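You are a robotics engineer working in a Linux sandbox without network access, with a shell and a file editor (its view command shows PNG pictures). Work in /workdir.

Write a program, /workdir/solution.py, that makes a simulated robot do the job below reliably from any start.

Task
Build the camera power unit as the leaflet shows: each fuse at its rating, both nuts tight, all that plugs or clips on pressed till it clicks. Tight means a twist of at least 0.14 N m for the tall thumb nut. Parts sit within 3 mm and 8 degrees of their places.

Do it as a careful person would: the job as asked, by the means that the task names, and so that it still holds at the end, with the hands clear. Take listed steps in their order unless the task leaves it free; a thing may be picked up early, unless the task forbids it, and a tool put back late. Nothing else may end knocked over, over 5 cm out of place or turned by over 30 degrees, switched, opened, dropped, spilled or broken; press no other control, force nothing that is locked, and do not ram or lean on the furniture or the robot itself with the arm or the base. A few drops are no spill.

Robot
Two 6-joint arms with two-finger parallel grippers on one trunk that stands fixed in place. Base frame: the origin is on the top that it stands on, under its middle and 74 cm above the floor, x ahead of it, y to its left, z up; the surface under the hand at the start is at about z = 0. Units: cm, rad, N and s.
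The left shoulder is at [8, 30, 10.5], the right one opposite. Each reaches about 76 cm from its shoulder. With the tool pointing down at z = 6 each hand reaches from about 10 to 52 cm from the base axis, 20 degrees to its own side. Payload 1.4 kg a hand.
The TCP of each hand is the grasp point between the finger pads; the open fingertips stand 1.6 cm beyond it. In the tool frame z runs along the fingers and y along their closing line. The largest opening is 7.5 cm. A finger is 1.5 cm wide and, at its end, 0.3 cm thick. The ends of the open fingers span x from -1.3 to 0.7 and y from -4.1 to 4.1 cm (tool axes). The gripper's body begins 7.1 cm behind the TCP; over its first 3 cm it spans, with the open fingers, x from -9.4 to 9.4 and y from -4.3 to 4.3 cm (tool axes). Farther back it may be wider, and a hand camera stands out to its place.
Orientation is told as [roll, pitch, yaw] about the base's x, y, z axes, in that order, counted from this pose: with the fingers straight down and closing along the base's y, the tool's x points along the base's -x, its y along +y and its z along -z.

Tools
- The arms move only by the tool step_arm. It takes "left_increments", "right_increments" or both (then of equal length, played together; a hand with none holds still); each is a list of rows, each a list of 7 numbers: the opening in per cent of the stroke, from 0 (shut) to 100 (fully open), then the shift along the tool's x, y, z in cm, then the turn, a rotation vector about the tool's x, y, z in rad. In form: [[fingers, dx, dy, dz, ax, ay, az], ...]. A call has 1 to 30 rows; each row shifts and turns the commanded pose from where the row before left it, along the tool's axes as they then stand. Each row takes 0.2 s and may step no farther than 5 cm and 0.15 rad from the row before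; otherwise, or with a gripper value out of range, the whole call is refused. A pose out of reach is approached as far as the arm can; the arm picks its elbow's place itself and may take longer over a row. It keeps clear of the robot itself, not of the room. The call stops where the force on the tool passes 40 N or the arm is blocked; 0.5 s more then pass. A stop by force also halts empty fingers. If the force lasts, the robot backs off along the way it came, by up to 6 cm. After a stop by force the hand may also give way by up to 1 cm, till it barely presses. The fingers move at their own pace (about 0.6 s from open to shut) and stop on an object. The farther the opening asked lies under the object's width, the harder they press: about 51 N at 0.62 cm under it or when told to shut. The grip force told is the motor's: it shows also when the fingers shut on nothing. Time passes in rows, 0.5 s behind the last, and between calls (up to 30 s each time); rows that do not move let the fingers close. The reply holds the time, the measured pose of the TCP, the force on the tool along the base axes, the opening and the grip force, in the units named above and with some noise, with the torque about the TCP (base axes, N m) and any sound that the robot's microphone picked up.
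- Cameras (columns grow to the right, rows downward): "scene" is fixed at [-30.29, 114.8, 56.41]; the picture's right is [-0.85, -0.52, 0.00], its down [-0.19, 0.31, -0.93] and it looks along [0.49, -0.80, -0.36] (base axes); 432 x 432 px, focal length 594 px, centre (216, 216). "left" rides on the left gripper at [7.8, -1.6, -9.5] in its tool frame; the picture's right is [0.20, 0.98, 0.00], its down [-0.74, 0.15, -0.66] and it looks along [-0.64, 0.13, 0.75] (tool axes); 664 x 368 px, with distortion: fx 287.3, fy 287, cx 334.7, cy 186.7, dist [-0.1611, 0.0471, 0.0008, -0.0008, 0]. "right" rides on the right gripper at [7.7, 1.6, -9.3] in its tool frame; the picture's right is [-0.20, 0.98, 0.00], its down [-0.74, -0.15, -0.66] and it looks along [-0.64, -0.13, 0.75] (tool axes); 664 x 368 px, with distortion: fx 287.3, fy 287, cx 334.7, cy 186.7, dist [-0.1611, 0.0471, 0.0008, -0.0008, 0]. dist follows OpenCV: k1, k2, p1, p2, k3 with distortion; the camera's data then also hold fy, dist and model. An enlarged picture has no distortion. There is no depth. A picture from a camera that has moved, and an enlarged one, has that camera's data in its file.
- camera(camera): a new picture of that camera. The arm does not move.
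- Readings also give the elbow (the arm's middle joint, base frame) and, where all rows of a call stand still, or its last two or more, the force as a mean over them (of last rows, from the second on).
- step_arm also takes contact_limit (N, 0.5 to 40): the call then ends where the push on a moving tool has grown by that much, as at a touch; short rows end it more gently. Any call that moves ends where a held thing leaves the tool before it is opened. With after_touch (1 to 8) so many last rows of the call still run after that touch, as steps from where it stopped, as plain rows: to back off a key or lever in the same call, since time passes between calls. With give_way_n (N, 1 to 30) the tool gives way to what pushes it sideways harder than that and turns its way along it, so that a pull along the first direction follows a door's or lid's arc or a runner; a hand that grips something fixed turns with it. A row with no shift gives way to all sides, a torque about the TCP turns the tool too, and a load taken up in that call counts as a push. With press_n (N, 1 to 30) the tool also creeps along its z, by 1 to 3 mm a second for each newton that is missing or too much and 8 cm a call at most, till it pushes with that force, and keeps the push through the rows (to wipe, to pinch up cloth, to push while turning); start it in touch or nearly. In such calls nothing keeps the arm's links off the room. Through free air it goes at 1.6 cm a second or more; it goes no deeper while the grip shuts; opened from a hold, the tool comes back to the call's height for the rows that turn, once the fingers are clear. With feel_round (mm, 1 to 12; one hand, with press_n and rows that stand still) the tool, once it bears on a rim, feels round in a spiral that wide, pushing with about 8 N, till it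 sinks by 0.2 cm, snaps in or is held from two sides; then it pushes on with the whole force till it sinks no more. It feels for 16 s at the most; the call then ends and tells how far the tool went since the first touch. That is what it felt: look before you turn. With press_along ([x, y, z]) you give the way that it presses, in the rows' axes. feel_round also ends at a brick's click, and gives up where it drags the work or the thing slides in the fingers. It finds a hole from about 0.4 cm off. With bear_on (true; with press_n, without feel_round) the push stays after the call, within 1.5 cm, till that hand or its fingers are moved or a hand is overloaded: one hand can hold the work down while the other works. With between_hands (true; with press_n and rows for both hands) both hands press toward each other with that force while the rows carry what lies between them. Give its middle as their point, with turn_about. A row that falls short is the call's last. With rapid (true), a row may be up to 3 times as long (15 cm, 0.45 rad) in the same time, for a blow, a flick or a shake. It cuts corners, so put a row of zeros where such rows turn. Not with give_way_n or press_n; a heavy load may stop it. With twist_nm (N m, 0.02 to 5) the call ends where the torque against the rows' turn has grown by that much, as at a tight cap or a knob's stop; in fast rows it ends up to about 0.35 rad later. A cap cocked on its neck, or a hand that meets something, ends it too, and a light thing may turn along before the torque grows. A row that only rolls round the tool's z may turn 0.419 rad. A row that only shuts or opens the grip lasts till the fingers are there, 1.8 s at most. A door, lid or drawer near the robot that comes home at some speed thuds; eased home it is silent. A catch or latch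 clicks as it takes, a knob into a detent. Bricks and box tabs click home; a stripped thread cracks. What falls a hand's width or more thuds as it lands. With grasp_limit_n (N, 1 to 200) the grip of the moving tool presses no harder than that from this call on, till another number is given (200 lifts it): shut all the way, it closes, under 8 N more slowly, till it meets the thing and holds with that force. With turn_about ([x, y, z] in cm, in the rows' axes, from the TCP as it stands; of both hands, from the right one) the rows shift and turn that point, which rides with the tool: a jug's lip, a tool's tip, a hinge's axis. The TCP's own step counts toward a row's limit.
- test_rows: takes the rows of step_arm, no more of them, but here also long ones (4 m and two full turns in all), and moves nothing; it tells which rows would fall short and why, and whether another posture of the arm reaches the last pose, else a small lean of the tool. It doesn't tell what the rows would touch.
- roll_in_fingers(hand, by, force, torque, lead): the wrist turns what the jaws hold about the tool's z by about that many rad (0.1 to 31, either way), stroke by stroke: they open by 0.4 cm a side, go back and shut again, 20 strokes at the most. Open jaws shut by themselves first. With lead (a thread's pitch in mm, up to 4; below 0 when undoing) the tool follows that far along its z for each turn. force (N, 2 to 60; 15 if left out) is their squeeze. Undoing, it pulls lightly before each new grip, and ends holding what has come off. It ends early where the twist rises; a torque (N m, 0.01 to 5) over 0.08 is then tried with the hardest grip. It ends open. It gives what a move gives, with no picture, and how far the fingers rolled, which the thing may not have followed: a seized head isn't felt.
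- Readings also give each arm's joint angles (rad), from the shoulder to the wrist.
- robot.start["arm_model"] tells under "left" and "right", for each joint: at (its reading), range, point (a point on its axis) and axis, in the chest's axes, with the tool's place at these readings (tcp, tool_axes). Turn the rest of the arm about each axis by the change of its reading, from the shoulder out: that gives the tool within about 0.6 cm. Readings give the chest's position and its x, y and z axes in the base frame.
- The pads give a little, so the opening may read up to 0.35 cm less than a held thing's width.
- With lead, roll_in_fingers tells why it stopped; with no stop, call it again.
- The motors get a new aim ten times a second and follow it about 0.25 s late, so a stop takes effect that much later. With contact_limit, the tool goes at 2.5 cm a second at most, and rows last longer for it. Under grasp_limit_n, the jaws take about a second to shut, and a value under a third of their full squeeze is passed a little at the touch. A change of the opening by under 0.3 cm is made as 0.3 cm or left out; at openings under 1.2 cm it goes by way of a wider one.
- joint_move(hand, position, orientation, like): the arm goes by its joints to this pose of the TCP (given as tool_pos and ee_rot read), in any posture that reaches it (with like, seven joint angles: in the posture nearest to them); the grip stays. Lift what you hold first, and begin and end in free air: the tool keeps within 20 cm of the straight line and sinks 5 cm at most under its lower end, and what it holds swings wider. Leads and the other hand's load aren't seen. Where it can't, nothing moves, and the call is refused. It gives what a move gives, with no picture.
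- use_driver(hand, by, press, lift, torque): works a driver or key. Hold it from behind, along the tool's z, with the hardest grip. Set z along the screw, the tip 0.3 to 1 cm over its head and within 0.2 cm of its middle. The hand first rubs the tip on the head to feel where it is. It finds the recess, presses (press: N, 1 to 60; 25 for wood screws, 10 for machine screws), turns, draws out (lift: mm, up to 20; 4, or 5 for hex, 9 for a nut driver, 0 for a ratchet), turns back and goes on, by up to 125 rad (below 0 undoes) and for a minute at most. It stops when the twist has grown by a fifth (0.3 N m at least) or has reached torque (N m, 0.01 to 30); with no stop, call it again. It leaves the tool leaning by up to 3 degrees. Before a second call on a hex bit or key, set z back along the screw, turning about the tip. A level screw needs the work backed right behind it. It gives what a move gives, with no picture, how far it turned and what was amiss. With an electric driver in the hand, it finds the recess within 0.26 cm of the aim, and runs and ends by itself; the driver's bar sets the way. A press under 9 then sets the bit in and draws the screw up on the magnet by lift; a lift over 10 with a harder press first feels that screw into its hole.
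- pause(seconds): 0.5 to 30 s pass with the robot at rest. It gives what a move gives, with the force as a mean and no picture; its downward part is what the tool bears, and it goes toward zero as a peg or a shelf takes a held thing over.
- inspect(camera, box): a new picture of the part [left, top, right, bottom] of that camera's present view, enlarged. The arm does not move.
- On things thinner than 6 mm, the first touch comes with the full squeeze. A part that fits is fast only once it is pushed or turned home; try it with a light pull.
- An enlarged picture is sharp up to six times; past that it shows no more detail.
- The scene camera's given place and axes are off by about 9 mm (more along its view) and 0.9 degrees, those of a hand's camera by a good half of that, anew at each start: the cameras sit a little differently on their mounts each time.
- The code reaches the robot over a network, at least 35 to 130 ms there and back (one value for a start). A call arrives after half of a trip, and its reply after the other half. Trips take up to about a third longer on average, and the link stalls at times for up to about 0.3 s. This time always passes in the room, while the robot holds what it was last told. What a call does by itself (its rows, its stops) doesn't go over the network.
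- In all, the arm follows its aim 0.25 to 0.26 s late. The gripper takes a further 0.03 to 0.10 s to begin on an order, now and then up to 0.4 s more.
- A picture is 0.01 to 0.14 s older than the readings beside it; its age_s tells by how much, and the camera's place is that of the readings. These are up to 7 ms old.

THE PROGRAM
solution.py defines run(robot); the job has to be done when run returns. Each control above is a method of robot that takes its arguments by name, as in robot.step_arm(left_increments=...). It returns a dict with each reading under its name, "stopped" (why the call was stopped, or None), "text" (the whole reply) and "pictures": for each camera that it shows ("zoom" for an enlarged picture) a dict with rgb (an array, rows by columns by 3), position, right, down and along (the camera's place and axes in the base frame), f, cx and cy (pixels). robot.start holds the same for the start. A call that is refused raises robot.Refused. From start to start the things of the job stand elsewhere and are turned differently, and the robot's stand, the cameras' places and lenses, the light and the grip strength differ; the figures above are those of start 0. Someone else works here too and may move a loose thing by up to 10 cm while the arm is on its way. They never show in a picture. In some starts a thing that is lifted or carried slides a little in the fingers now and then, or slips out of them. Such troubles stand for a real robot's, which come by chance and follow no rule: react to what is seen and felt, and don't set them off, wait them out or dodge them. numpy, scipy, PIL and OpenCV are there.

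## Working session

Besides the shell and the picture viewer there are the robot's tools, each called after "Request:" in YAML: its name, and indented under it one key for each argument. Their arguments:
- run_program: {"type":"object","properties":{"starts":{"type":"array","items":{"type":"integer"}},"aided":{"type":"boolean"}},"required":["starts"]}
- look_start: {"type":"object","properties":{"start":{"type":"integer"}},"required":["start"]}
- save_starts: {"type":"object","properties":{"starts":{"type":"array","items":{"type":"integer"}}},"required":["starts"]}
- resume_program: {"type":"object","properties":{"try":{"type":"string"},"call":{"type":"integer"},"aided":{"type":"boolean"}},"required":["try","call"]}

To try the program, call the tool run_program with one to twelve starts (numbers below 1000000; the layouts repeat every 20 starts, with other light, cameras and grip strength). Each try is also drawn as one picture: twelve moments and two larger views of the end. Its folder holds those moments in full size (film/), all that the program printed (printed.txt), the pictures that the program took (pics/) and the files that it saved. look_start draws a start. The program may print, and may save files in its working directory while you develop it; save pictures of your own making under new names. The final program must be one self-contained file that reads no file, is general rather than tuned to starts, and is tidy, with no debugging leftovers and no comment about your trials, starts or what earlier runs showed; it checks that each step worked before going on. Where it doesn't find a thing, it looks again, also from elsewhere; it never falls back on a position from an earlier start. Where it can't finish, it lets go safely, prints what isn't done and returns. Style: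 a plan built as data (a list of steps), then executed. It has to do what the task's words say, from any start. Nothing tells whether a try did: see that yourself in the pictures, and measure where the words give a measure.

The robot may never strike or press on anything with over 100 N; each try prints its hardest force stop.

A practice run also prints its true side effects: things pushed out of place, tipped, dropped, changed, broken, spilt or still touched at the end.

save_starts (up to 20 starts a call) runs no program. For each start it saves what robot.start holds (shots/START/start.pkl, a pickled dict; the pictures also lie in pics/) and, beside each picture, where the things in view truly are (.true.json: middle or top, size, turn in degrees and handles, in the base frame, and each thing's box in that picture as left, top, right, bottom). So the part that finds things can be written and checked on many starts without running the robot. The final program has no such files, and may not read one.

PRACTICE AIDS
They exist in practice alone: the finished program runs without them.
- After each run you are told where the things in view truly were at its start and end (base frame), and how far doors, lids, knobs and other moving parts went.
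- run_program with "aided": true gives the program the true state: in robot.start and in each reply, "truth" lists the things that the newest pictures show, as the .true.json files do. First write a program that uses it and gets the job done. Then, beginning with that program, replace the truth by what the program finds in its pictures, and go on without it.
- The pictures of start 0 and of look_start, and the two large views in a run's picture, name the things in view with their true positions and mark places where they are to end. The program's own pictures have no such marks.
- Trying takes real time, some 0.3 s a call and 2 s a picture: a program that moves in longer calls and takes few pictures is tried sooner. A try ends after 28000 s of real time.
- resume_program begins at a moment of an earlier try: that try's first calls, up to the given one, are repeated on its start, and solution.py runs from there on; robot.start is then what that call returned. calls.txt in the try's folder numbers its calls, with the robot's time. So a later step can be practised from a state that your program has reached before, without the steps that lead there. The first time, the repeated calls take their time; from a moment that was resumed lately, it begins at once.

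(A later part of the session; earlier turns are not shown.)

```bash
cd /workdir; cat src/j_hands.py
```

```text
# ======================================================================== handling the parts

TRIES, PUSHES, THREAD_LENGTH, PITCH, TIGHT = 30, (14, 22, 28, 34), 0.55, 0.088, 0.25


class Worker(Lookout):
    def bring(self, part, seat):
        """Take a part, by as many holds as it needs, and fasten it in its seat."""
        for _ in range(TRIES):
            holds = []
            try:
                self.locate(part)
                if self.stands_in(part, seat):
                    return self.fasten(part, seat)
                holds = plan_holds(self.arms, part, seat) if part.misses % 4 < 3 else []
                if not holds:
                    part.misses += 1
                    self.shove(part)
                    continue
                self.take(holds[0])
                if holds[0].sunk is None:
                    self.hand_over(*holds)
                    holds = holds[1:]
                self.put(holds[0], len(holds) == 1)
            except Trouble as trouble:
                print(f"{part.name}: {trouble}")
                self.recover()
                part.sure, part.misses = False, part.misses + 1
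                part.shunned += 0.3 * holds[0].similar if holds else 0
        raise Trouble(f"the {part.name} could not be brought to its place")

    def stands_in(self, part, seat):
        """Whether a part is in its seat, if not yet all the way down."""
        height = part.at[2, 3] - seat[2, 3]
        most = min(part.kind.entry + 0.05, 1.0) if part.kind.fastening and not part.pressed else 0.25
        return part.seated or height < most and self.scene.same(part.kind, part.at, shift(height * Z) @ seat, 0.4, 0.15)

    def fasten(self, part, seat):
        if part.kind.fastening == "click" and not part.seated:
            self.press_home(part, seat)
        elif part.kind.fastening == "thread":
            self.screw_down(part, seat)
        part.at, part.seated = seat, True

    def recover(self):
        """Lift the hands clear and empty them."""
        for arm in self.arms:
            if not (arm.load and self.still_held(arm)) and arm.opening == 0 and arm.gap > 0.2:
                arm.open_to(arm.gap + 0.8)
            self.lift_clear(arm)
        for arm in self.arms:
            for _ in range(4):
                if arm.load and self.still_held(arm):
                    with contextlib.suppress(Trouble):
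                        self.set_down(arm)
                    self.lift_clear(arm)

    def withdraw(self):
        """Leave the work, with empty hands."""
        for arm in self.arms:
            with contextlib.suppress(Trouble):
                self.recover()
                self.make_room(arm)

    @staticmethod
    def lift_clear(arm):
        for _ in range(3):
            if not arm.free(arm.posture(arm.tool)[None], 0.0, 5, 0.3)[0]:
                arm.rise(1.5)

    def shove(self, part):
        """Move a part that lies too cramped to be gripped."""
        arm, tool, way, dragging = plan_shove(self.arms, part)
        self.hover(arm, shift(Z * np.ptp(apply(part.at, part.body.corners)[:, 2]) * (not dragging)) @ tool, 0)
        found = self.sight(arm, part, part.at, 0.15, 0.03)[1]
        if found.support > 0.2:
            tool = shift((apply(found.at, part.body.middle) - part.middle) * (1, 1, 0)) @ tool
        arm.slide(shift(0.9 * Z) @ tool)
        arm.ease_to(shift(0.15 * dragging * Z) @ tool, 0.08)
        part.at, part.sure = shift(way * (1 - 0.4 / norm(way))) @ part.at, False
        tools = [shift(share * way - 0.1 * dragging * Z) @ tool for share in (0, 0, 0.25, 0.5, 0.75, 1)]
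        arm.follow([arm.aim_for(tool, 3.0 * dragging) for tool in tools], 0.3, contact_limit=15)
        note("shoved", step_between(tools[-1], arm.tool), arm.reply[arm.side + "_ft_force"])
        arm.slide(shift(-0.2 * unit(way) * (not dragging) + 0.2 * Z) @ arm.tool, shift(HOVER * Z) @ arm.tool)

    # ---- seeing

    def sight(self, arm, part, at, along, about):
        """Fit a part that is expected at a pose in a new enlarged view."""
        view = arm.look(apply(at, part.body.middle), part.body.radius + 2 * np.max(along) + 0.2)
        view.own = [own for own in view.own if own[0] is not part.body]
        around, spread = GROUND + self.scene.solids(part), spread_of(at, along, about, part.body.middle)
        found = max((fit([view], part.body, at, spread * share, around) for share in (1, 1, 0.25)), key=lambda f: f.support)
        note("sight", part.name, round(found.support, 2), found.count, apply(found.at, part.body.middle) - apply(at, part.body.middle),
             rotvec(found.at[:3, :3] @ at[:3, :3].T))
        keep(view, part, found.at, "sight")
        return view, found

    @staticmethod
    def still_held(arm):
        """Whether the load is still between the fingers; if not, it counts as lost."""
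        hold = arm.load
        if arm.gap < 0.45 * hold.width:
            hold.part.last_seen, arm.load = arm.tool[:3, 3] * (1, 1, 0), None
        return arm.load is not None

    def check_hold(self, arm, along, about):
        """See how the load sits in the fingers; gives the view."""
        hold, part = arm.load, arm.load.part
        if not self.still_held(arm):
            raise Trouble("it slipped out of the fingers")
        view = arm.look(apply(arm.tool @ hold.at, part.body.middle), part.body.radius + 0.8)
        at, around = arm.tool @ hold.at, GROUND + self.scene.solids()

        def fitted(along, about):
            spread = spread_of(at, (along, 0.05, along), (0.02, about, 0.02), apply(inv(hold.at), 0.8 * Z), arm.tool[:3, :3])
            return fit([view], part.body, at, spread, around)

        found = max((fitted(along * share, about * share) for share in (1, 1, 0.5)), key=lambda f: f.support)
        if found.support < max(0.8 * hold.support, 0.25):
            wide = max((fitted(0.3, 0.2) for _ in range(6)), key=lambda f: f.support)
            found = wide if wide.support > 1.15 * found.support else found
        seen = inv(arm.tool) @ found.at
        note("in hand", part.name, round(found.support, 2), found.count, apply(seen, part.body.middle) - apply(hold.at, part.body.middle),
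             rotvec(seen[:3, :3] @ hold.at[:3, :3].T), "gap", arm.gap)
        keep(view, part, found.at, "hand")
        if found.support > 0.2:
            hold.at, hold.support = seen, found.support
        return view

    # ---- taking

    def hover(self, arm, tool, gap):
        """Bring an empty hand over a pose, and see where it truly is."""
        self.make_room(arm)
        arm.open_to(gap)
        arm.travel_to(shift(HOVER * way_out(tool)) @ tool)
        arm.anchor(arm.look())

    def take(self, hold):
        arm, part, grip = hold.arm, hold.part, inv(hold.at)
        self.hover(arm, hold.start @ grip, open_gap(hold.width, True))
        view, found = self.sight(arm, part, hold.start, 0.2, (0.03, 0.03, 0.06))
        part.sure = False
        if found.support < 0.16:
            raise Trouble("it does not lie where it was seen")
        part.at = self.scene.settled(part, found.at, view.eye, False)
        arm.drift = shift(apply(part.at, part.body.middle) - apply(found.at, part.body.middle)) @ arm.drift
        tool = part.at @ grip
        arm.slide(shift(0.9 * way_out(tool)) @ tool)
        arm.ease_to(tool, 0.08)
        note("at part", step_between(tool, arm.tool), arm.reply[arm.side + "_ft_force"])
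        self.grip(hold, part.at)
        upright, part.at = part.at[2, 2] > 0.95, None
        if upright:
            arm.slide(shift((part.kind.entry + 0.5) * Z) @ arm.tool, pace=0.7)
        arm.rise(HOVER - 1.0 * upright)
        self.check_hold(arm, 0.15, 0.1)

    @staticmethod
    def grip(hold, at):
        """Shut the fingers on a part that is at this pose."""
        arm, planned = hold.arm, inv(hold.at)[:3, 3]
        hold.at = inv(arm.tool) @ at
        arm.open_to(0, grasp_limit_n=hold.part.kind.squeeze)
        note("gripped", arm.gap, hold.width, arm.reply[arm.side + "_gripper_force"])
        if abs(arm.gap - hold.width + 0.1) > 0.4 or arm.gap < 0.45 * hold.width:
            arm.open_to(max(open_gap(hold.width, True), arm.gap + 0.6))
            arm.slide(arm.tool @ shift(-HOVER * Z))
            raise Trouble("the grip missed it")
        hold.at, arm.load = shift(-apply(hold.at, planned)[1] * Y) @ hold.at, hold

    def hand_over(self, give, take):
        giver, taker, part = give.arm, take.arm, give.part
        giver.travel_to(give.goal @ inv(give.at))
        self.check_hold(giver, 0.06, 0.04)
        taker.open_to(open_gap(take.width, True))
        taker.travel_to(giver.tool @ give.at @ inv(take.at) @ shift(-4 * Z), room=0.5)
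        view, found = self.sight(taker, part, giver.tool @ give.at, 0.3, 0.03)
        if found.support < 0.2:
            raise Trouble("the other hand did not see it")
        tool = found.at @ inv(take.at)
        taker.slide(tool @ shift(-2.5 * Z))
        taker.ease_to(tool, 0.08, 3, 1.0)
        self.grip(take, found.at)
        giver.load = None
        giver.open_to(open_gap(give.width, True))
        giver.slide(giver.tool @ shift(-5 * Z))
        self.check_hold(taker, 0.15, 0.05)
        self.make_room(taker)

    # ---- putting

    def put(self, hold, for_good=False):
        """Bring the load to the goal of its hold and let it go there."""
        arm, part, kind = hold.arm, hold.part, hold.part.kind
        self.make_room(arm)
        arm.travel_to(shift(max(HOVER, hold.sunk * kind.entry + 1) * Z) @ hold.goal @ inv(hold.at))
        arm.anchor(arm.look())
        if not hold.sunk:
            self.check_hold(arm, 0.06, 0.04)
            arm.slide(shift(0.6 * Z) @ hold.goal @ inv(hold.at))
            arm.ease_to(shift(-0.03 * Z) @ hold.goal @ inv(hold.at), 0.08, 2, 0.5)
        else:
            self.insert(arm, kind.fastening if for_good else None)
        self.let_go(arm)
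        view, found = self.sight(arm, part, part.at, 0.15, 0.05)
        if found.support > 0.2:
            part.at = found.at if for_good else self.scene.settled(part, found.at, view.eye)
        part.sure = part.seated or found.support > 0.2 and not (for_good and kind.fastening is None)
        note("left at", step_between(hold.goal, found.at), "seated", part.seated)

    def set_down(self, arm):
        """Put the load down on a free spot, in whichever way it can lie steadily."""
        hold, part = arm.load, arm.load.part
        places = np.array([at for spot in spots(self.arms, part, arm.tool[:3, 3]) for at in lying_poses(part, spot, YAWS)]
                          + self.scene.vacant_holders(part) + [hold.start] * int(hold.start[2, 3] < 8))
        costs = strain(arm, places @ inv(hold.at), np.full(len(places), hold.width), self.scene.relief(), False, HOVER)
        best = np.argmin(costs + RANDOM.uniform(0, 0.3, len(costs))) if np.isfinite(costs).any() else -1
        hold.goal = places[best]
        hold.sunk = any(self.scene.same(part.kind, hold.goal, at, 0.4, 0.3) for at in part.kind.holders)
        self.put(hold)

    @staticmethod
    def let_go(arm):
        hold = arm.load
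        hold.part.at, arm.load = arm.tool @ hold.at, None
        arm.open_to(open_gap(hold.width, False))
        arm.rise(HOVER)

    def take_bearing(self, arm):
        """See the load and the bench round its goal in one picture."""
        view = self.check_hold(arm, 0.04, 0.02)
        spread = spread_of(EYE, 0.06, 0.004, arm.load.goal[:3, 3])
        found = fit([view], BENCH, EYE, spread, [(TABLE, EYE), *self.scene.solids(), *arm.carried()])
        if found.support > 0.2:
            arm.drift = inv(found.at) @ arm.drift
        return found

    def line_up(self, arm, height, aside=np.zeros(3)):
        """Bring the load to this height over its goal, by what the camera shows of both."""
        hold = arm.load
        for attempt, level in enumerate((height + 0.5, height + 0.15, height, height)):
            arm.ease_to(shift(aside + level * Z) @ hold.goal @ inv(hold.at), 0.06, 2 if attempt else 1)
            found = self.take_bearing(arm)
            miss = (arm.tool @ hold.at)[:3, 3] - hold.goal[:3, 3] - aside
            note("line up", round(found.support, 2), found.count, apply(found.at, hold.goal[:3, 3]) - hold.goal[:3, 3], "miss", miss,
                 rotvec((arm.tool @ hold.at)[:3, :3] @ hold.goal[:3, :3].T))
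            if attempt and norm(miss[:2]) < 0.1:
                break

    @staticmethod
    def height(arm):
        """How far the load is over its goal."""
        hold = arm.load
        return (arm.tool @ hold.at)[2, 3] - hold.goal[2, 3]

    def bear(self, arm, level, force=0.0, stir=0.0):
        """Aim the load at a level over its goal, with more force or after circling about; gives the height that it comes to."""
        hold = arm.load
        goal = shift(max(level, -0.25) * Z) @ hold.goal
        circle = [shift(stir * math.cos(a), stir * math.sin(a), 0) @ goal @ spin(Z * 0.05 * stir * math.sin(2 * a))
                  for a in np.arange(10 * (stir > 0)) * math.pi / 3]
        aims = [arm.aim_for(at @ inv(hold.at), force) for at in circle + [goal] * (2 if force else 1)]
        arm.follow(aims, 1.5 if force or stir else 0.3)
        note("  bear", round(level, 2), round(force), stir, "->", step_between(hold.goal, arm.tool @ hold.at), arm.reply[arm.side + "_ft_force"])
        if not self.still_held(arm):
            raise Trouble("it slipped out of the fingers")
        return self.height(arm)

    def sink(self, arm):
        """Let the load down as far as it goes under a light push; gives its height then."""
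        height, stirs = self.height(arm), [0.3, 0.55]
        while height > 0.2:
            before, height = height, self.bear(arm, height - 0.85)
            while height > max(before - 0.4, 0.3) and stirs:
                height = self.bear(arm, min(height, before) - 0.5, stir=stirs.pop(0))
            if height > before - 0.4:
                break
        return height

    def insert(self, arm, fastening):
        """Put the load into its socket, and push it as hard as the wrist can at this tilt."""
        hold, clicks, entry, till_click = arm.load, arm.clicks, arm.load.part.kind.entry, fastening == "click"
        deep = {"click": min(entry - 0.08, 1.0), "thread": THREAD_LENGTH + 0.2, None: 0.3}[fastening]
        for attempt in range(3):
            self.line_up(arm, entry + 0.25, RANDOM.normal(0, 0.05 * attempt, 3) * (1, 1, 0))
            height, most = self.sink(arm), arm.strength()
            for force in sorted({min(force, most) for force in PUSHES}) if till_click else [10] * int(height > deep - 0.05):
                if arm.clicks == clicks and height < entry + 0.1 and (force <= PUSHES[0] or height < 1.3):
                    height = self.bear(arm, height - 0.1, force)
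            height = self.bear(arm, height, 1.5)
            hold.part.seated, hold.part.pressed = till_click and arm.clicks > clicks, False
            if hold.part.seated:
                return
            self.take_bearing(arm)
            at = arm.tool @ hold.at
            note("  stands at", step_between(hold.goal, at))
            if self.height(arm) < deep and self.scene.same(hold.part.kind, at, shift(self.height(arm) * Z) @ hold.goal, 0.3, 0.15):
                return
            arm.follow([arm.aim_for(shift((entry + 0.8) * Z) @ hold.goal @ inv(hold.at))], 0.5)
            if till_click and self.height(arm) < entry:
                self.bear(arm, self.height(arm), 1.5)
                return
        raise Trouble("it does not go in")

    def screw_down(self, part, seat):
        """Turn a nut that stands on its stud, stroke by stroke, till it is tight."""
        arm, tools = plan_stroke(self.arms, part, seat)
        height, gap = np.clip(part.at[2, 3] - seat[2, 3], 0, THREAD_LENGTH), NUT_WIDTH + 1.6
        note("stroke", arm.side, len(tools), "lean", round(math.acos(-tools[0, 2, 2]), 2), "height", height)
        self.hover(arm, shift(height * Z) @ tools[0], gap)
        arm.slide(shift((height + 0.9) * Z) @ tools[0])
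        part.sure = False
        for stroke in range(int(100 / STROKE_STEP / len(tools))):
            if stroke % 4 == 0:
                height += 0.5 * (self.nut_height(arm, part, seat, height) - height)
            way = shift(height * Z) @ tools
            arm.ease_to(way[0], 0.2, 2)
            arm.open_to(0, grasp_limit_n=30)
            if abs(arm.gap - NUT_WIDTH) > 0.4:
                raise Trouble("the grip missed it")
            turned = arm.follow([arm.aim_for(tool, 1.0) for tool in way[1:-3]], twist_nm=0.15)
            step, twists = np.einsum("kij,ij->k", way[:-3, :3, :3], arm.tool[:3, :3]).argmax(), [0, 0]
            note("  stroke", stroke, turned, step, step_between(way[step], arm.tool)[:3], arm.twist, round(height, 2))
            if (not turned or arm.twist > 0.7 * TIGHT) and arm.gap > NUT_WIDTH - 0.4:
                arm.open_to(0, grasp_limit_n=200)
                for k, step in enumerate((step + 2, step + 3)):
                    arm.follow([arm.aim_for(way[step])] * 3, 0.3)
                    twists[k] = arm.twist
                note("  twist", twists)
            arm.open_to(gap)
            if np.mean(twists) > TIGHT:
                height = self.nut_height(arm, part, seat, height)
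                arm.rise(HOVER)
                if height > 0.3:
                    raise Trouble("it binds before it is down")
                return
            arm.slide(*way[step::-1], pace=4)
            height = max(height - PITCH * step * STROKE_STEP / (2 * math.pi), 0)
        raise Trouble("it does not get tight")

    def nut_height(self, arm, part, seat, expected):
        arm.anchor(arm.look())
        found = self.sight(arm, part, shift(expected * Z) @ seat, 0.15, 0.03)[1]
        if found.support < 0.16 or norm((found.at - seat)[:2, 3]) > 0.5:
            raise Trouble("it is not on its stud")
        part.at = shift(np.clip(found.at[2, 3] - seat[2, 3], 0, THREAD_LENGTH) * Z) @ seat
        return part.at[2, 3] - seat[2, 3]

    def press_home(self, part, seat):
        """Press on a part from above, with shut fingers, until it clicks."""
        top = part.at[:3, 3] + Z * part.body.high[2]
        turns = np.array([yaw @ rot(Y * lean) @ TOOL_DOWN for yaw in YAWS for lean in (-0.3, 0, 0.3)])
        tools = poses(turns, top - turns @ FINGERTIP)
        costs = {arm: strain(arm, shift(0.6 * Z) @ tools, np.zeros(len(tools)), self.scene.relief(), False, HOVER) for arm in self.arms}
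        costs = {arm: cost + 30 / np.array([arm.strength(tool) for tool in tools]) for arm, cost in costs.items()}
        arm = min(costs, key=lambda arm: costs[arm].min())
        if np.isinf(costs[arm].min()):
            raise Trouble("there is no room to press on it")
        tool, clicks = tools[costs[arm].argmin()], arm.clicks
        self.hover(arm, tool, 0)
        arm.slide(shift(0.9 * Z) @ tool)
        arm.ease_to(shift(0.3 * Z) @ tool)
        arm.follow([arm.aim_for(shift(-0.3 * Z) @ tool)], 0.3)
        part.pressed = True
        for force in PUSHES:
            if arm.clicks == clicks:
                level = max((arm.tool - tool)[2, 3], -1.2)
                arm.follow([arm.aim_for(shift(level * Z) @ tool, force)] * 2, 1.2)
                note("  pressed", force, (arm.tool - tool)[:3, 3], arm.reply[arm.side + "_ft_force"])
        arm.follow([arm.aim_for(shift(level * Z) @ tool)], 1.5)
        arm.rise(HOVER)
        view, found = self.sight(arm, part, seat, 0.15, 0.05)
        note("pressed home", arm.clicks > clicks, step_between(seat, found.at))
        if arm.clicks == clicks and (found.support < 0.25 or not self.scene.same(part.kind, found.at, seat, 0.15, 0.1)):
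            part.sure = False
            raise Trouble("it does not click")
```

```bash
cd /workdir; cat src/h_grasp.py src/c_parts.py
```

```text
# ======================================================================== grasps, and chains of them

DRAG_COST = 0.1
HOVER, NUT_WIDTH, STROKE_STEP, TO_CAMERA = 2.5, 2.2, math.pi / 24, unit([7.8, 0, -10.5])
PAD = np.array([(x, z) for z in np.arange(-1.1, 1.6, 0.09) for x in np.arange(-2.5, 1, 0.09)
                if np.interp(z, (-1.16, 1.6), (-2.5, -0.53)) < x < np.interp(z, (-1.16, 1.6), (0.9, 0.7))])


class Grasps:
    """The ways to hold a kind of part: tool poses in its frame, each with its width and a cost for a poor hold."""

    def __init__(self, kind):
        found = [self.on_faces(kind, *grip) for grip in kind.grips]
        self.tools, self.widths, self.costs = (np.concatenate(x) for x in zip(*found))
        self.costs += 8 * np.maximum(self.tools[:, 2, :3] @ TO_CAMERA - 0.85, 0) * (kind.fastening == "thread")

    @staticmethod
    def on_faces(kind, low, high, axis):
        centre, half, closing = (low + high) / 2, (high - low) / 2, np.eye(3)[axis]
        tools = []
        for sign, bearing in itertools.product((1, -1), np.arange(48) * math.pi / 24):
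            z = rot(closing * bearing) @ np.roll(closing, 1)
            turn = np.c_[np.cross(sign * closing, z), sign * closing, z]
            wide, _, deep = half @ np.abs(turn)
            aside = np.linspace(-0.7, 0.7, 5) * min(wide, 1.2) if wide < 4 else np.linspace(-4.5, 4.5, 7)
            depths = np.arange(0.35, min(2 * deep + 0.3, 3.4), 0.11 + 0.06 * min(deep, 3)) - deep
            tools += [pose(turn, centre + turn @ (x, 0, depth - 1.6)) for x in aside for depth in depths]
        tools, width = np.array(tools), 2 * half[axis]
        pad = carried(tools, np.insert(PAD, 1, 0, 1))
        touch = (np.abs(pad - centre) <= half).all(2)
        count = touch.sum(1) + 1e-6
        middle = (pad * touch[..., None]).sum(1) / count[:, None]
        radius = np.sqrt((((pad - middle[:, None]) ** 2).sum(2) * touch).sum(1) / count)
        lever = np.linalg.norm((middle - kind.body.middle * Z)[:, :2], axis=1)
        costs = 0.35 / np.maximum(radius, 0.05) + 0.5 * lever / (0.5 + kind.body.radius / 2)
        keep = radius > 0.17
        hand_at_work = np.vstack([hand_points(width + 0.6), Body(finger_pieces(width + 0.6, FINGER[:2])).outline(0.2)])
        for i in np.array_split(np.flatnonzero(keep), 8):
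            keep[i] = kind.body.clearance(carried(tools[i], hand_at_work).reshape(-1, 3), 0.3).reshape(len(i), -1).min(1) > 0.15
        return tools[keep], np.full(keep.sum(), width), costs[keep]


grasps = functools.lru_cache(None)(Grasps)


def open_gap(width, taking):
    """How far the fingers stand apart before they take a part, or after they let it go."""
    return min(width + (1.1 if taking else 0.6), STROKE)


def way_out(tools):
    """The steepest direction in which the open fingers slide off a part."""
    closing = tools[..., :3, 1]
    return unit(Z - closing * closing[..., 2:])


def strain(arm, tools, widths, relief, taking, rise):
    """A cost for each tool pose at a part: high where the arm or the hand has little room, infinite where it has none."""
    costs = np.full(len(tools), np.inf)
    i = np.flatnonzero((tools[:, 2, 2] < -0.3) & (np.abs(tools[:, 2, 1]) < 0.75))
    over = tools[i].copy()
    over[:, :3, 3] += rise * way_out(over)
    q = arm.linkage.joints(np.array([tools[i], over]))
    spare = np.minimum(q - arm.low, arm.high - q).min((0, 2))
    i, q, spare = i[spare > 0.05], q[0, spare > 0.05], spare[spare > 0.05]
    fits = relief.clear(arm.link_points(arm.linkage.shape(q)[1]), -1)
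    i, spare = i[fits], spare[fits]
    for width in np.unique(widths[i]):
        some = np.flatnonzero(widths[i] == width)
        points = np.float32(hand_points(open_gap(width, taking)))
        for coarse in (slice(None, None, 9), slice(None)):
            some = some[relief.clear(carried(np.float32(tools[i[some]]), points[coarse]), HAND_LEVELS[coarse])]
        placed = carried(np.float32(tools[i[some]]), points)
        shut = relief.clear(carried(tools[i[some]], hand_points(width)[HAND_LEVELS < 2]), 0)
        cramped = sum(~relief.clear(placed, HAND_LEVELS + more) for more in (1, 2))
        tilt = 0.5 * (1 + tools[i[some], 2, 2]) + 1.5 * np.maximum(0.45 - tools[i[some], 2, :3] @ TO_CAMERA, 0)
        costs[i[some]] = np.where(shut, 0.12 * cramped + 0.05 / spare[some] + tilt, np.inf)
    return costs


class Stop:
    """A pose where a part is taken or let go, with the cost of each grasp there for each arm."""

    def __init__(self, arms, part, at, taking=True, sunk=False, risk=0.0):
        kind, ways = part.kind, grasps(part.kind)
        self.choices, self.sunk, self.risk, self.costs, self.turns = at @ kind.alike, sunk, risk, {}, {}
        tools, widths = (self.choices[:, None] @ ways.tools).reshape(-1, 4, 4), np.tile(ways.widths, len(kind.alike))
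        for arm in arms:
            costs = strain(arm, tools, widths, arm.scene.relief(part), taking, max(HOVER, sunk * kind.entry + 1))
            costs = costs.reshape(len(kind.alike), -1)
            self.costs[arm], self.turns[arm] = costs.min(0), costs.argmin(0)

    def pose(self, arm, grasp):
        return self.choices[self.turns[arm][grasp]]


class Hold:
    """One leg of a part's way: the arm, the part's pose in its hand, and the poses where it takes it and lets it go."""

    def __init__(self, arm, part, grasp, start, goal, sunk=False):
        ways = grasps(part.kind)
        self.arm, self.part, self.start, self.goal, self.sunk = arm, part, start, goal, sunk
        self.at, self.width, self.support = inv(ways.tools[grasp]), ways.widths[grasp], 0.0
        self.similar = np.einsum("kij,ij->k", ways.tools[:, :3, :3], ways.tools[grasp, :3, :3]) > 2.85


def spots(arms, part, near):
    """Free, flat places to put a part down on its way: one for each arm and one for both."""
    relief, reach = arms[0].scene.relief(part), part.body.radius + 0.7
    grid = np.stack(np.meshgrid(np.arange(-19, 15.0), np.arange(-34, 35.0), [0.0]), -1).reshape(-1, 3)
    around = np.array([r * spin(Z * a)[:3, 0] for r in np.arange(0, reach + 0.3, 0.3) for a in np.arange(24) * math.pi / 12])
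    heights = relief.height(grid[:, None] + around)
    grid[:, 2] = heights[:, 0]
    grid = grid[(np.ptp(heights, axis=1) < 0.05) & (grid[:, 2] < BOARD_TOP + 0.1)]
    clutter = sum(np.minimum(relief.height(grid, level) - grid[:, 2], 5) for level in (-2, -1))
    off = [np.abs(np.linalg.norm((grid - arm.linkage.foot[:3, 3])[:, :2], axis=1) - 27) for arm in arms]
    return [grid[np.argmin(clutter + 0.3 * o + 0.04 * np.linalg.norm(grid - near, axis=1))] for o in (*off, np.max(off, 0))]


def lying_poses(part, place, yaws):
    """The poses in which a part lies steadily at a place."""
    turns = (yaws[:, None] @ part.kind.rests[:part.kind.steady]).reshape(-1, 3, 3)
    found = [pose(turn, place) @ shift(-part.body.middle) for turn in turns]
    return [shift(Z * (place[2] - apply(at, part.body.corners)[:, 2].min())) @ at for at in found]


def way_stops(arms, part):
    yaws = YAWS[::3] if len(part.kind.alike) == 1 else YAWS[:18:3]
    stops = [Stop(near, part, at) for place, near in zip(spots(arms, part, part.middle), ([arms[0]], [arms[1]], arms))
             for at in lying_poses(part, place, yaws)]
    return stops + [Stop(arms, part, at, sunk=True, risk=0.8) for at in arms[0].scene.vacant_holders(part)]


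def plan_holds(arms, part, seat):
    """The cheapest chain of holds that brings a part from where it lies to its seat; empty if there is none."""
    ways = grasps(part.kind)
    first, last = Stop(arms, part, part.at), Stop(arms, part, seat, taking=False, sunk=True)
    if not any(np.isfinite(costs).any() for costs in first.costs.values()):
        return []
    chains = {first: (0.0, [])}

    def extend(stops):
        for arm in arms:
            known = [stop for stop in chains if arm in stop.costs and stop is not last]
            table = np.array([chains[stop][0] + stop.costs[arm] for stop in known])
            taken = table.min(0) + ways.costs + part.shunned + 1
            for stop in (stop for stop in stops if arm in stop.costs):
                total = taken + stop.costs[arm] + stop.risk
                grasp = total.argmin()
                if total[grasp] < chains.get(stop, (np.inf,))[0]:
                    source = known[table[:, grasp].argmin()]
                    hold = Hold(arm, part, grasp, source.pose(arm, grasp), stop.pose(arm, grasp), stop.sunk)
                    chains[stop] = total[grasp], chains[source][1] + [hold]

    extend([last])
    if chains.get(last, (np.inf,))[0] > 2 * (1.3 + ways.costs.min()) + 0.3:
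        stops = way_stops(arms, part) + [last]
        for _ in range(4):
            extend(stops)
    note("plan", part.name, last in chains and (round(chains[last][0], 2), [h.arm.side for h in chains[last][1]]))
    return chains[last][1] if last in chains else plan_handover(arms, part, first, last)


def plan_handover(arms, part, first, last):
    """Two holds that meet in the air, for a part that one hand cannot set upright."""
    ways, pairs = grasps(part.kind), []
    for giver, taker in itertools.permutations(arms):
        give, take = (np.argsort(costs)[:min(np.isfinite(costs).sum(), 400)]
                      for costs in (first.costs[giver] + ways.costs, last.costs[taker] + ways.costs))
        for a, b in zip(*(RANDOM.choice(some, 600) for some in (give, take) if len(some))) if len(give) and len(take) else ():
            points = apply(inv(ways.tools[a]) @ ways.tools[b], hand_points(open_gap(ways.widths[b], True)))
            points = np.vstack([points, points - HOVER * (inv(ways.tools[a]) @ ways.tools[b])[:3, 2]])
            if hand(round(open_gap(ways.widths[a], False), 1)).clearance(points, 1.0).min() > 0.9:
                pairs.append((first.costs[giver][a] + last.costs[taker][b] + ways.costs[[a, b]].sum(), giver, taker, a, b))
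    for _, giver, taker, a, b in sorted(pairs, key=lambda pair: pair[0])[:60]:
        meetings = poses(Rotation.random(4000, RANDOM).as_matrix(), RANDOM.uniform((-16, -10, 10), (2, 10, 22), (4000, 3)))
        q = {arm: arm.linkage.joints(meetings @ ways.tools[grasp]) for arm, grasp in ((giver, a), (taker, b))}
        spare = np.min([np.minimum(q[arm] - arm.low, arm.high - q[arm]).min(1) for arm in q], 0)
        for i in np.argsort(-spare)[:min((spare > 0.25).sum(), 10)]:
            links = [arm.link_points(arm.linkage.shape(q[arm][i, None])[1])[0] for arm in q]
            lowest = min(apply(meetings[i] @ tool, hand_points(3))[:, 2].min() for tool in ways.tools[[a, b]])
            if lowest > 9 and np.linalg.norm(links[0][:, None] - links[1], axis=2).min() > 16:
                return [Hold(giver, part, a, first.pose(giver, a), meetings[i], None),
                        Hold(taker, part, b, meetings[i], last.pose(taker, b), True)]
    return []


def plan_shove(arms, part):
    """The arm and the way of its shut fingertips that shoves or drags a part to where it has more room."""
    scene, points, lengths = arms[0].scene, apply(part.at, part.kind.points), np.arange(0, 4.6, 0.25)
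    under, over, shoves = scene.relief(part), scene.relief(), []
    for heading in YAWS[:, :, 0]:
        moved = points + lengths[:, None, None] * heading
        ground = under.height(moved)
        bump = np.maximum(ground - moved[..., 2], 0).max(1)
        clutter = np.mean([np.minimum(under.height(moved, level) - ground.min(1, keepdims=True), 2) for level in (5, 6, 7)], (0, 2))
        clutter += 0.03 * lengths + 9 * (np.maximum.accumulate(bump) > bump[0] + 0.06) + 9 * (lengths < 1)
        length, cost = lengths[clutter.argmin()], clutter.min() + RANDOM.uniform(0, 0.1 * part.misses)
        behind = part.middle + heading * (((points - part.middle) @ heading).min() - 0.75)
        behind[2] = max(under.height(behind, 5) + 0.1, points[:, 2].min()) + 0.1
        on_top = np.r_[part.middle[:2], over.height(part.middle, 3)]
        shoves += [(cost, behind, heading, length + 0.4, False)] * int(behind[2] < points[:, 2].max() - 0.25)
        shoves += [(cost + DRAG_COST, on_top, heading, length, True)]
    for cost, tip, heading, length, dragging in sorted(shoves, key=lambda shove: shove[0]):
        facing = [rot(Z * (math.atan2(heading[1], heading[0]) + yaw)) for yaw in np.arange(-9, 9) * math.pi / 9
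                  if dragging or abs(math.cos(yaw)) < 0.6]
        turns = np.array([turn @ rot(Y * lean) @ TOOL_DOWN for turn in facing for lean in (0, -0.25, 0.25, -0.5, 0.5)])
        tools = poses(turns, tip + Z * 0.6 * np.abs(turns[:, 2, :1]) - turns @ FINGERTIP)
        stages = [(over, (0.3 + 0.2 * dragging) * Z)] + [(under, share * length * heading + 0.2 * Z) for share in (0.3, 0.65, 1)]
        costs = {arm: sum(strain(arm, shift(by) @ tools, np.full(len(tools), -0.5), relief, False, HOVER) for relief, by in stages)
                 + 8 * np.abs(turns[:, 2, 0]) for arm in arms}
        arm = min(costs, key=lambda arm: costs[arm].min())
        if cost < 9 and np.isfinite(costs[arm].min()):
            note("shove", part.name, part.middle, round(cost, 2), heading * length, dragging, arm.side)
            return arm, tools[costs[arm].argmin()], heading * length, dragging
    raise Trouble("there is no room to grip it or to shove it")


def plan_stroke(arms, part, seat):
    """The arm and the tool poses of the longest clockwise turn about a nut in its seat."""
    yaws, strokes = np.array([spin(-Z * k * STROKE_STEP) for k in range(48)]), []
    for arm, lean in itertools.product(arms, np.arange(-5, 6) * 0.13):
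        turn = rot(Y * lean) @ TOOL_DOWN
        tip = Z * (part.body.high[2] - 0.8 + 0.55 * abs(lean)) + 0.25 * turn[:, 2] * (1, 1, 0)
        tools = seat @ yaws @ pose(turn, tip - turn @ FINGERTIP)
        fits = np.isfinite(strain(arm, tools, np.full(48, NUT_WIDTH + 0.6), arm.scene.relief(part), True, HOVER))
        runs = np.array([np.argmin(np.r_[np.roll(fits, -k), False]) for k in range(48)])
        count = min(runs.max(), 26)
        strokes.append((count - 8 * abs(lean), arm, np.roll(tools, -runs.argmax() - (runs.max() - count) // 2, 0)[:count]))
    _, arm, tools = max(strokes, key=lambda stroke: stroke[0])
    if len(tools) < 6:
        raise Trouble("there is no room to turn it")
    return arm, tools
# ======================================================================== the parts
# Each is given as it stands in the unit: x away from the robot, z up from the face that it rests on there.

BRASS, YELLOW, LEMON, BLUE, RED = (170, 130, 40), (240, 200, 47), (250, 235, 90), (75, 128, 228), (215, 68, 66)
ORANGE, PURPLE, GREY, INK, ZINC = (250, 152, 75), (146, 88, 215), (168, 172, 180), (66, 66, 70), (200, 200, 205)
TILTS = np.array([rot(Z * yaw) @ turn_onto(up, Z) for up in spiral(100) for yaw in np.arange(24) * math.pi / 12])


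class Kind:
    """A kind of part.

    grips: boxes (x, y, z from, z to) with the axes that the fingers may close along;
    rests, perches: its directions that point up when it lies steadily, or just lies;
    turns: how often it repeats in a turn about its z;
    holders: where it can be stood on the job board; entry: how far it sinks from first touch to its seat;
    telltale: the side whose marks tell it from its twin, the pose with the same outline;
    paint: the colour to look out for, if it is not that of its first piece.
    """

    def __init__(self, pieces, grips, rests, perches=(), turns=1, holders=(), entry=0.0, squeeze=200, fastening="click",
                 telltale=None, paint=None):
        self.body, self.entry, self.squeeze, self.fastening = Body(pieces), entry, squeeze, fastening
        self.grips = [(np.array([-x / 2, -y / 2, z0]), np.array([x / 2, y / 2, z1]), axis)
                      for (x, y, z0, z1), axes in grips for axis in axes]
        self.rests, self.steady = np.array([turn_onto(unit(up), Z) for up in (*rests, *perches)]), len(rests)
        self.alike = np.array([spin(Z * 2 * math.pi * k / turns) for k in range(turns)])
        self.holders = [shift(at) @ spin(Z * yaw) for at in holders for yaw in (0, math.pi)[:1 + (turns == 1)]]
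        self.points, self.telltale, self.paint = self.body.outline(0.4), telltale, np.array(paint or pieces[0].colour, float)
        self.twin = spin(Z * math.pi) if turns == 1 else shift(Z * self.body.high[2]) @ spin(Y * math.pi)
        self.ups = (self.alike[:, None, :3, :3] @ self.rests[:, 2, :, None]).reshape(-1, 3)

    def lean(self, at):
        """By how much poses lean from the nearest way in which the part lies on flat ground."""
        return np.arccos(np.minimum((at[..., 2, :3] @ self.ups.T).max(-1), 1))


def plug(colour, dx, dy, key, length):
    def outline(x, y, cut):
        return np.array([(x, y), (x, -y), (cut - x, -y), (-x, cut - y), (-x, y - cut), (cut - x, y)])

    full, tip = outline(dx / 2, dy / 2, key), outline(dx / 2 - 0.087, dy / 2 - 0.087, key - 0.05)
    return loft(colour, (full, 0), (full, 0.12 - length), (tip, -length))


def fuse(colour):
    blades = [loft(STEEL, (rect(0.14, 0.53, 0, y), 0), (rect(0.14, 0.53, 0, y), -0.56), (rect(0.04, 0.46, 0, y), -0.68))
              for y in (0.47, -0.47)]
    return Kind([prism(colour, rect(0.5, 1.84), 0, 1.04, 0.06), prism(colour, rect(0.555, 1.9), 1.04, 1.24, 0.05), *blades],
                [((0.52, 1.87, 0, 1.24), (0, 1))], (X, -X), (), 2, [(-0.5, y, 1.635) for y in HOLDER_Y], 0.68)


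FUSES = {2: fuse(GREY), 3: fuse(PURPLE), 5: fuse(ORANGE), 10: fuse(RED)}
MODULE = Kind([prism(ZINC, rect(5.09, 7.88), 0, 2.8, 0.08), patch(LEMON, rect(1.607, 6.78, -1.264), 2, 2.8),
               *(piece for side in (1, -1) for piece in (prism(ZINC, rect(1.77, 2.02, 1.22, side * 4.95), 0, 0.2),
                                                         patch(INK, ring(0.305, 1.2, side * 5.1, 12), 2, 0.2)))],
              [((5.09, 3, 0.4, 2.8), (0,))], (Z,), entry=STUD_TOP - FLOOR_TOP, fastening=None, telltale=Z, paint=LEMON)
NUT = Kind([prism(BRASS, ring(1.118, n=24), 2.78, 3.9, 0.06), prism(BRASS, ring(0.582), 0, 2.78, 0.04),
            patch(INK, ring(0.33, n=12), 2, 0)],
           [((2.2, 0.3, 2.75, 3.9), (0,))], ((1, 0, 0.193),), (Z, -Z), 24, [(x, 17, BOARD_TOP) for x in (6.5, 12.5)], 1.15,
           fastening="thread")
RELAY = Kind([prism(BLUE, rect(2.744, 2.075), 0.5, 3.41, 0.08), prism(INK, rect(2.8, 2.143), 0, 0.5, 0.04),
              plug(INK, 2.22, 1.625, 0.415, 0.6), patch(ORANGE, rect(0.504, 1.218, -0.914), 2, 3.41)],
             [((2.75, 2.08, 0.6, 3.41), (0, 1))], (X, -X, Y, -Y, -Z), (Z,), 1, [(-1, -18.5, 1.585)], 0.6, telltale=Z)
BUZZER = Kind([prism(INK, ring(1.05, n=24), 0, 1.304, 0.1), patch(GREY, ring(0.205, n=12), 2, 1.304),
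               loft(ZINC, (ring(0.397), 0), (ring(0.397), -0.64), (ring(0.318), -0.725))],
              [((2.1, 0.3, 0, 1.3), (0,))], (-Z,), (X, Z), 24, [(-1, -25, 1.695)], 0.72)
TAMPER = Kind([prism(RED, rect(1.193, 2.8), 0, 1.5, 0.08), prism(STEEL, rect(0.408, 2.2, 0, -0.206), 1.5, 1.613),
               plug(INK, 0.818, 1.829, 0.328, 0.708)],
              [((1.193, 2.8, 0, 1.5), (0, 1))], (X, -X), (Y, -Y, Z), 1, [(-1, -31.5, 1.695)], 0.7, telltale=Z)
GUARD = Kind([prism(YELLOW, rect(1.47, 13), 2.57, 2.87, 0.05), *walls(YELLOW, rect(1.47, 13), rect(0.95, 12.45), 0, 2.57, 0.001),
              patch((90, 72, 15), rect(0.95, 12.45), 2, 0)],
             [((1.47, 12, 0, 2.87), (0, 2))], (X, -X, Z), (-Z,), 2, entry=2.43, squeeze=40, telltale=-Z)
TERMINAL = Kind([prism(GREEN, rect(1.24, 1.64), 0, 1.5, 0.07), plug(GREEN, 0.793, 1.504, 0.311, 0.796),
                 *(patch(INK, rect(0.495, 0.336, 0.084, y), 2, 1.5) for y in (-0.502, 0, 0.502)),
                 *(patch(INK, ring(0.17, y, 0.65, 8), 0, -0.62) for y in (-0.502, 0, 0.502))],
                [((1.24, 1.64, 0, 1.5), (0, 1))], (X, -X, Y, -Y), (Z, -Z), 1, [(-6.5, y, 1.793) for y in HOLDER_Y], 0.8,
                telltale=-X)
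BATTERY = Kind([prism(BLACK, rect(9.7, 4.265), 0, 5.173, 0.1),
                *(patch(colour, rect(0.884, 0.884, 3.9, y), 2, 5.173) for colour, y in ((RED, 1.24), (ZINC, -1.24))),
                *(patch(colour, rect(8.09, z1 - z0, 0, (z0 + z1) / 2), 1, y) for y in (2.133, -2.133)
                  for colour, z0, z1 in ((WHITE, 0.871, 3.587), ((60, 95, 200), 3.587, 4.455)))],
               [((3, 4.265, 2, 5.173), (1,))], (Z,), (Y, -Y), entry=1.0, fastening=None, telltale=Z)
CLIP = Kind([prism(WHITE, rect(2.36, 5.1), 0, 0.424, 0.08),
             *(loft(WHITE, (rect(2.4, 0.36, 0, side * 2.385), 0), (rect(2.4, 0.36, 0, side * 2.385), -4.08),
                    (rect(2.4, 0.235, 0, side * 2.447), -4.3)) for side in (1, -1))],
            [((2.4, 5.13, -1.8, 0.424), (1,))], (X, -X), (Y, -Y, Z, -Z), 2, entry=4.3, squeeze=40)
```

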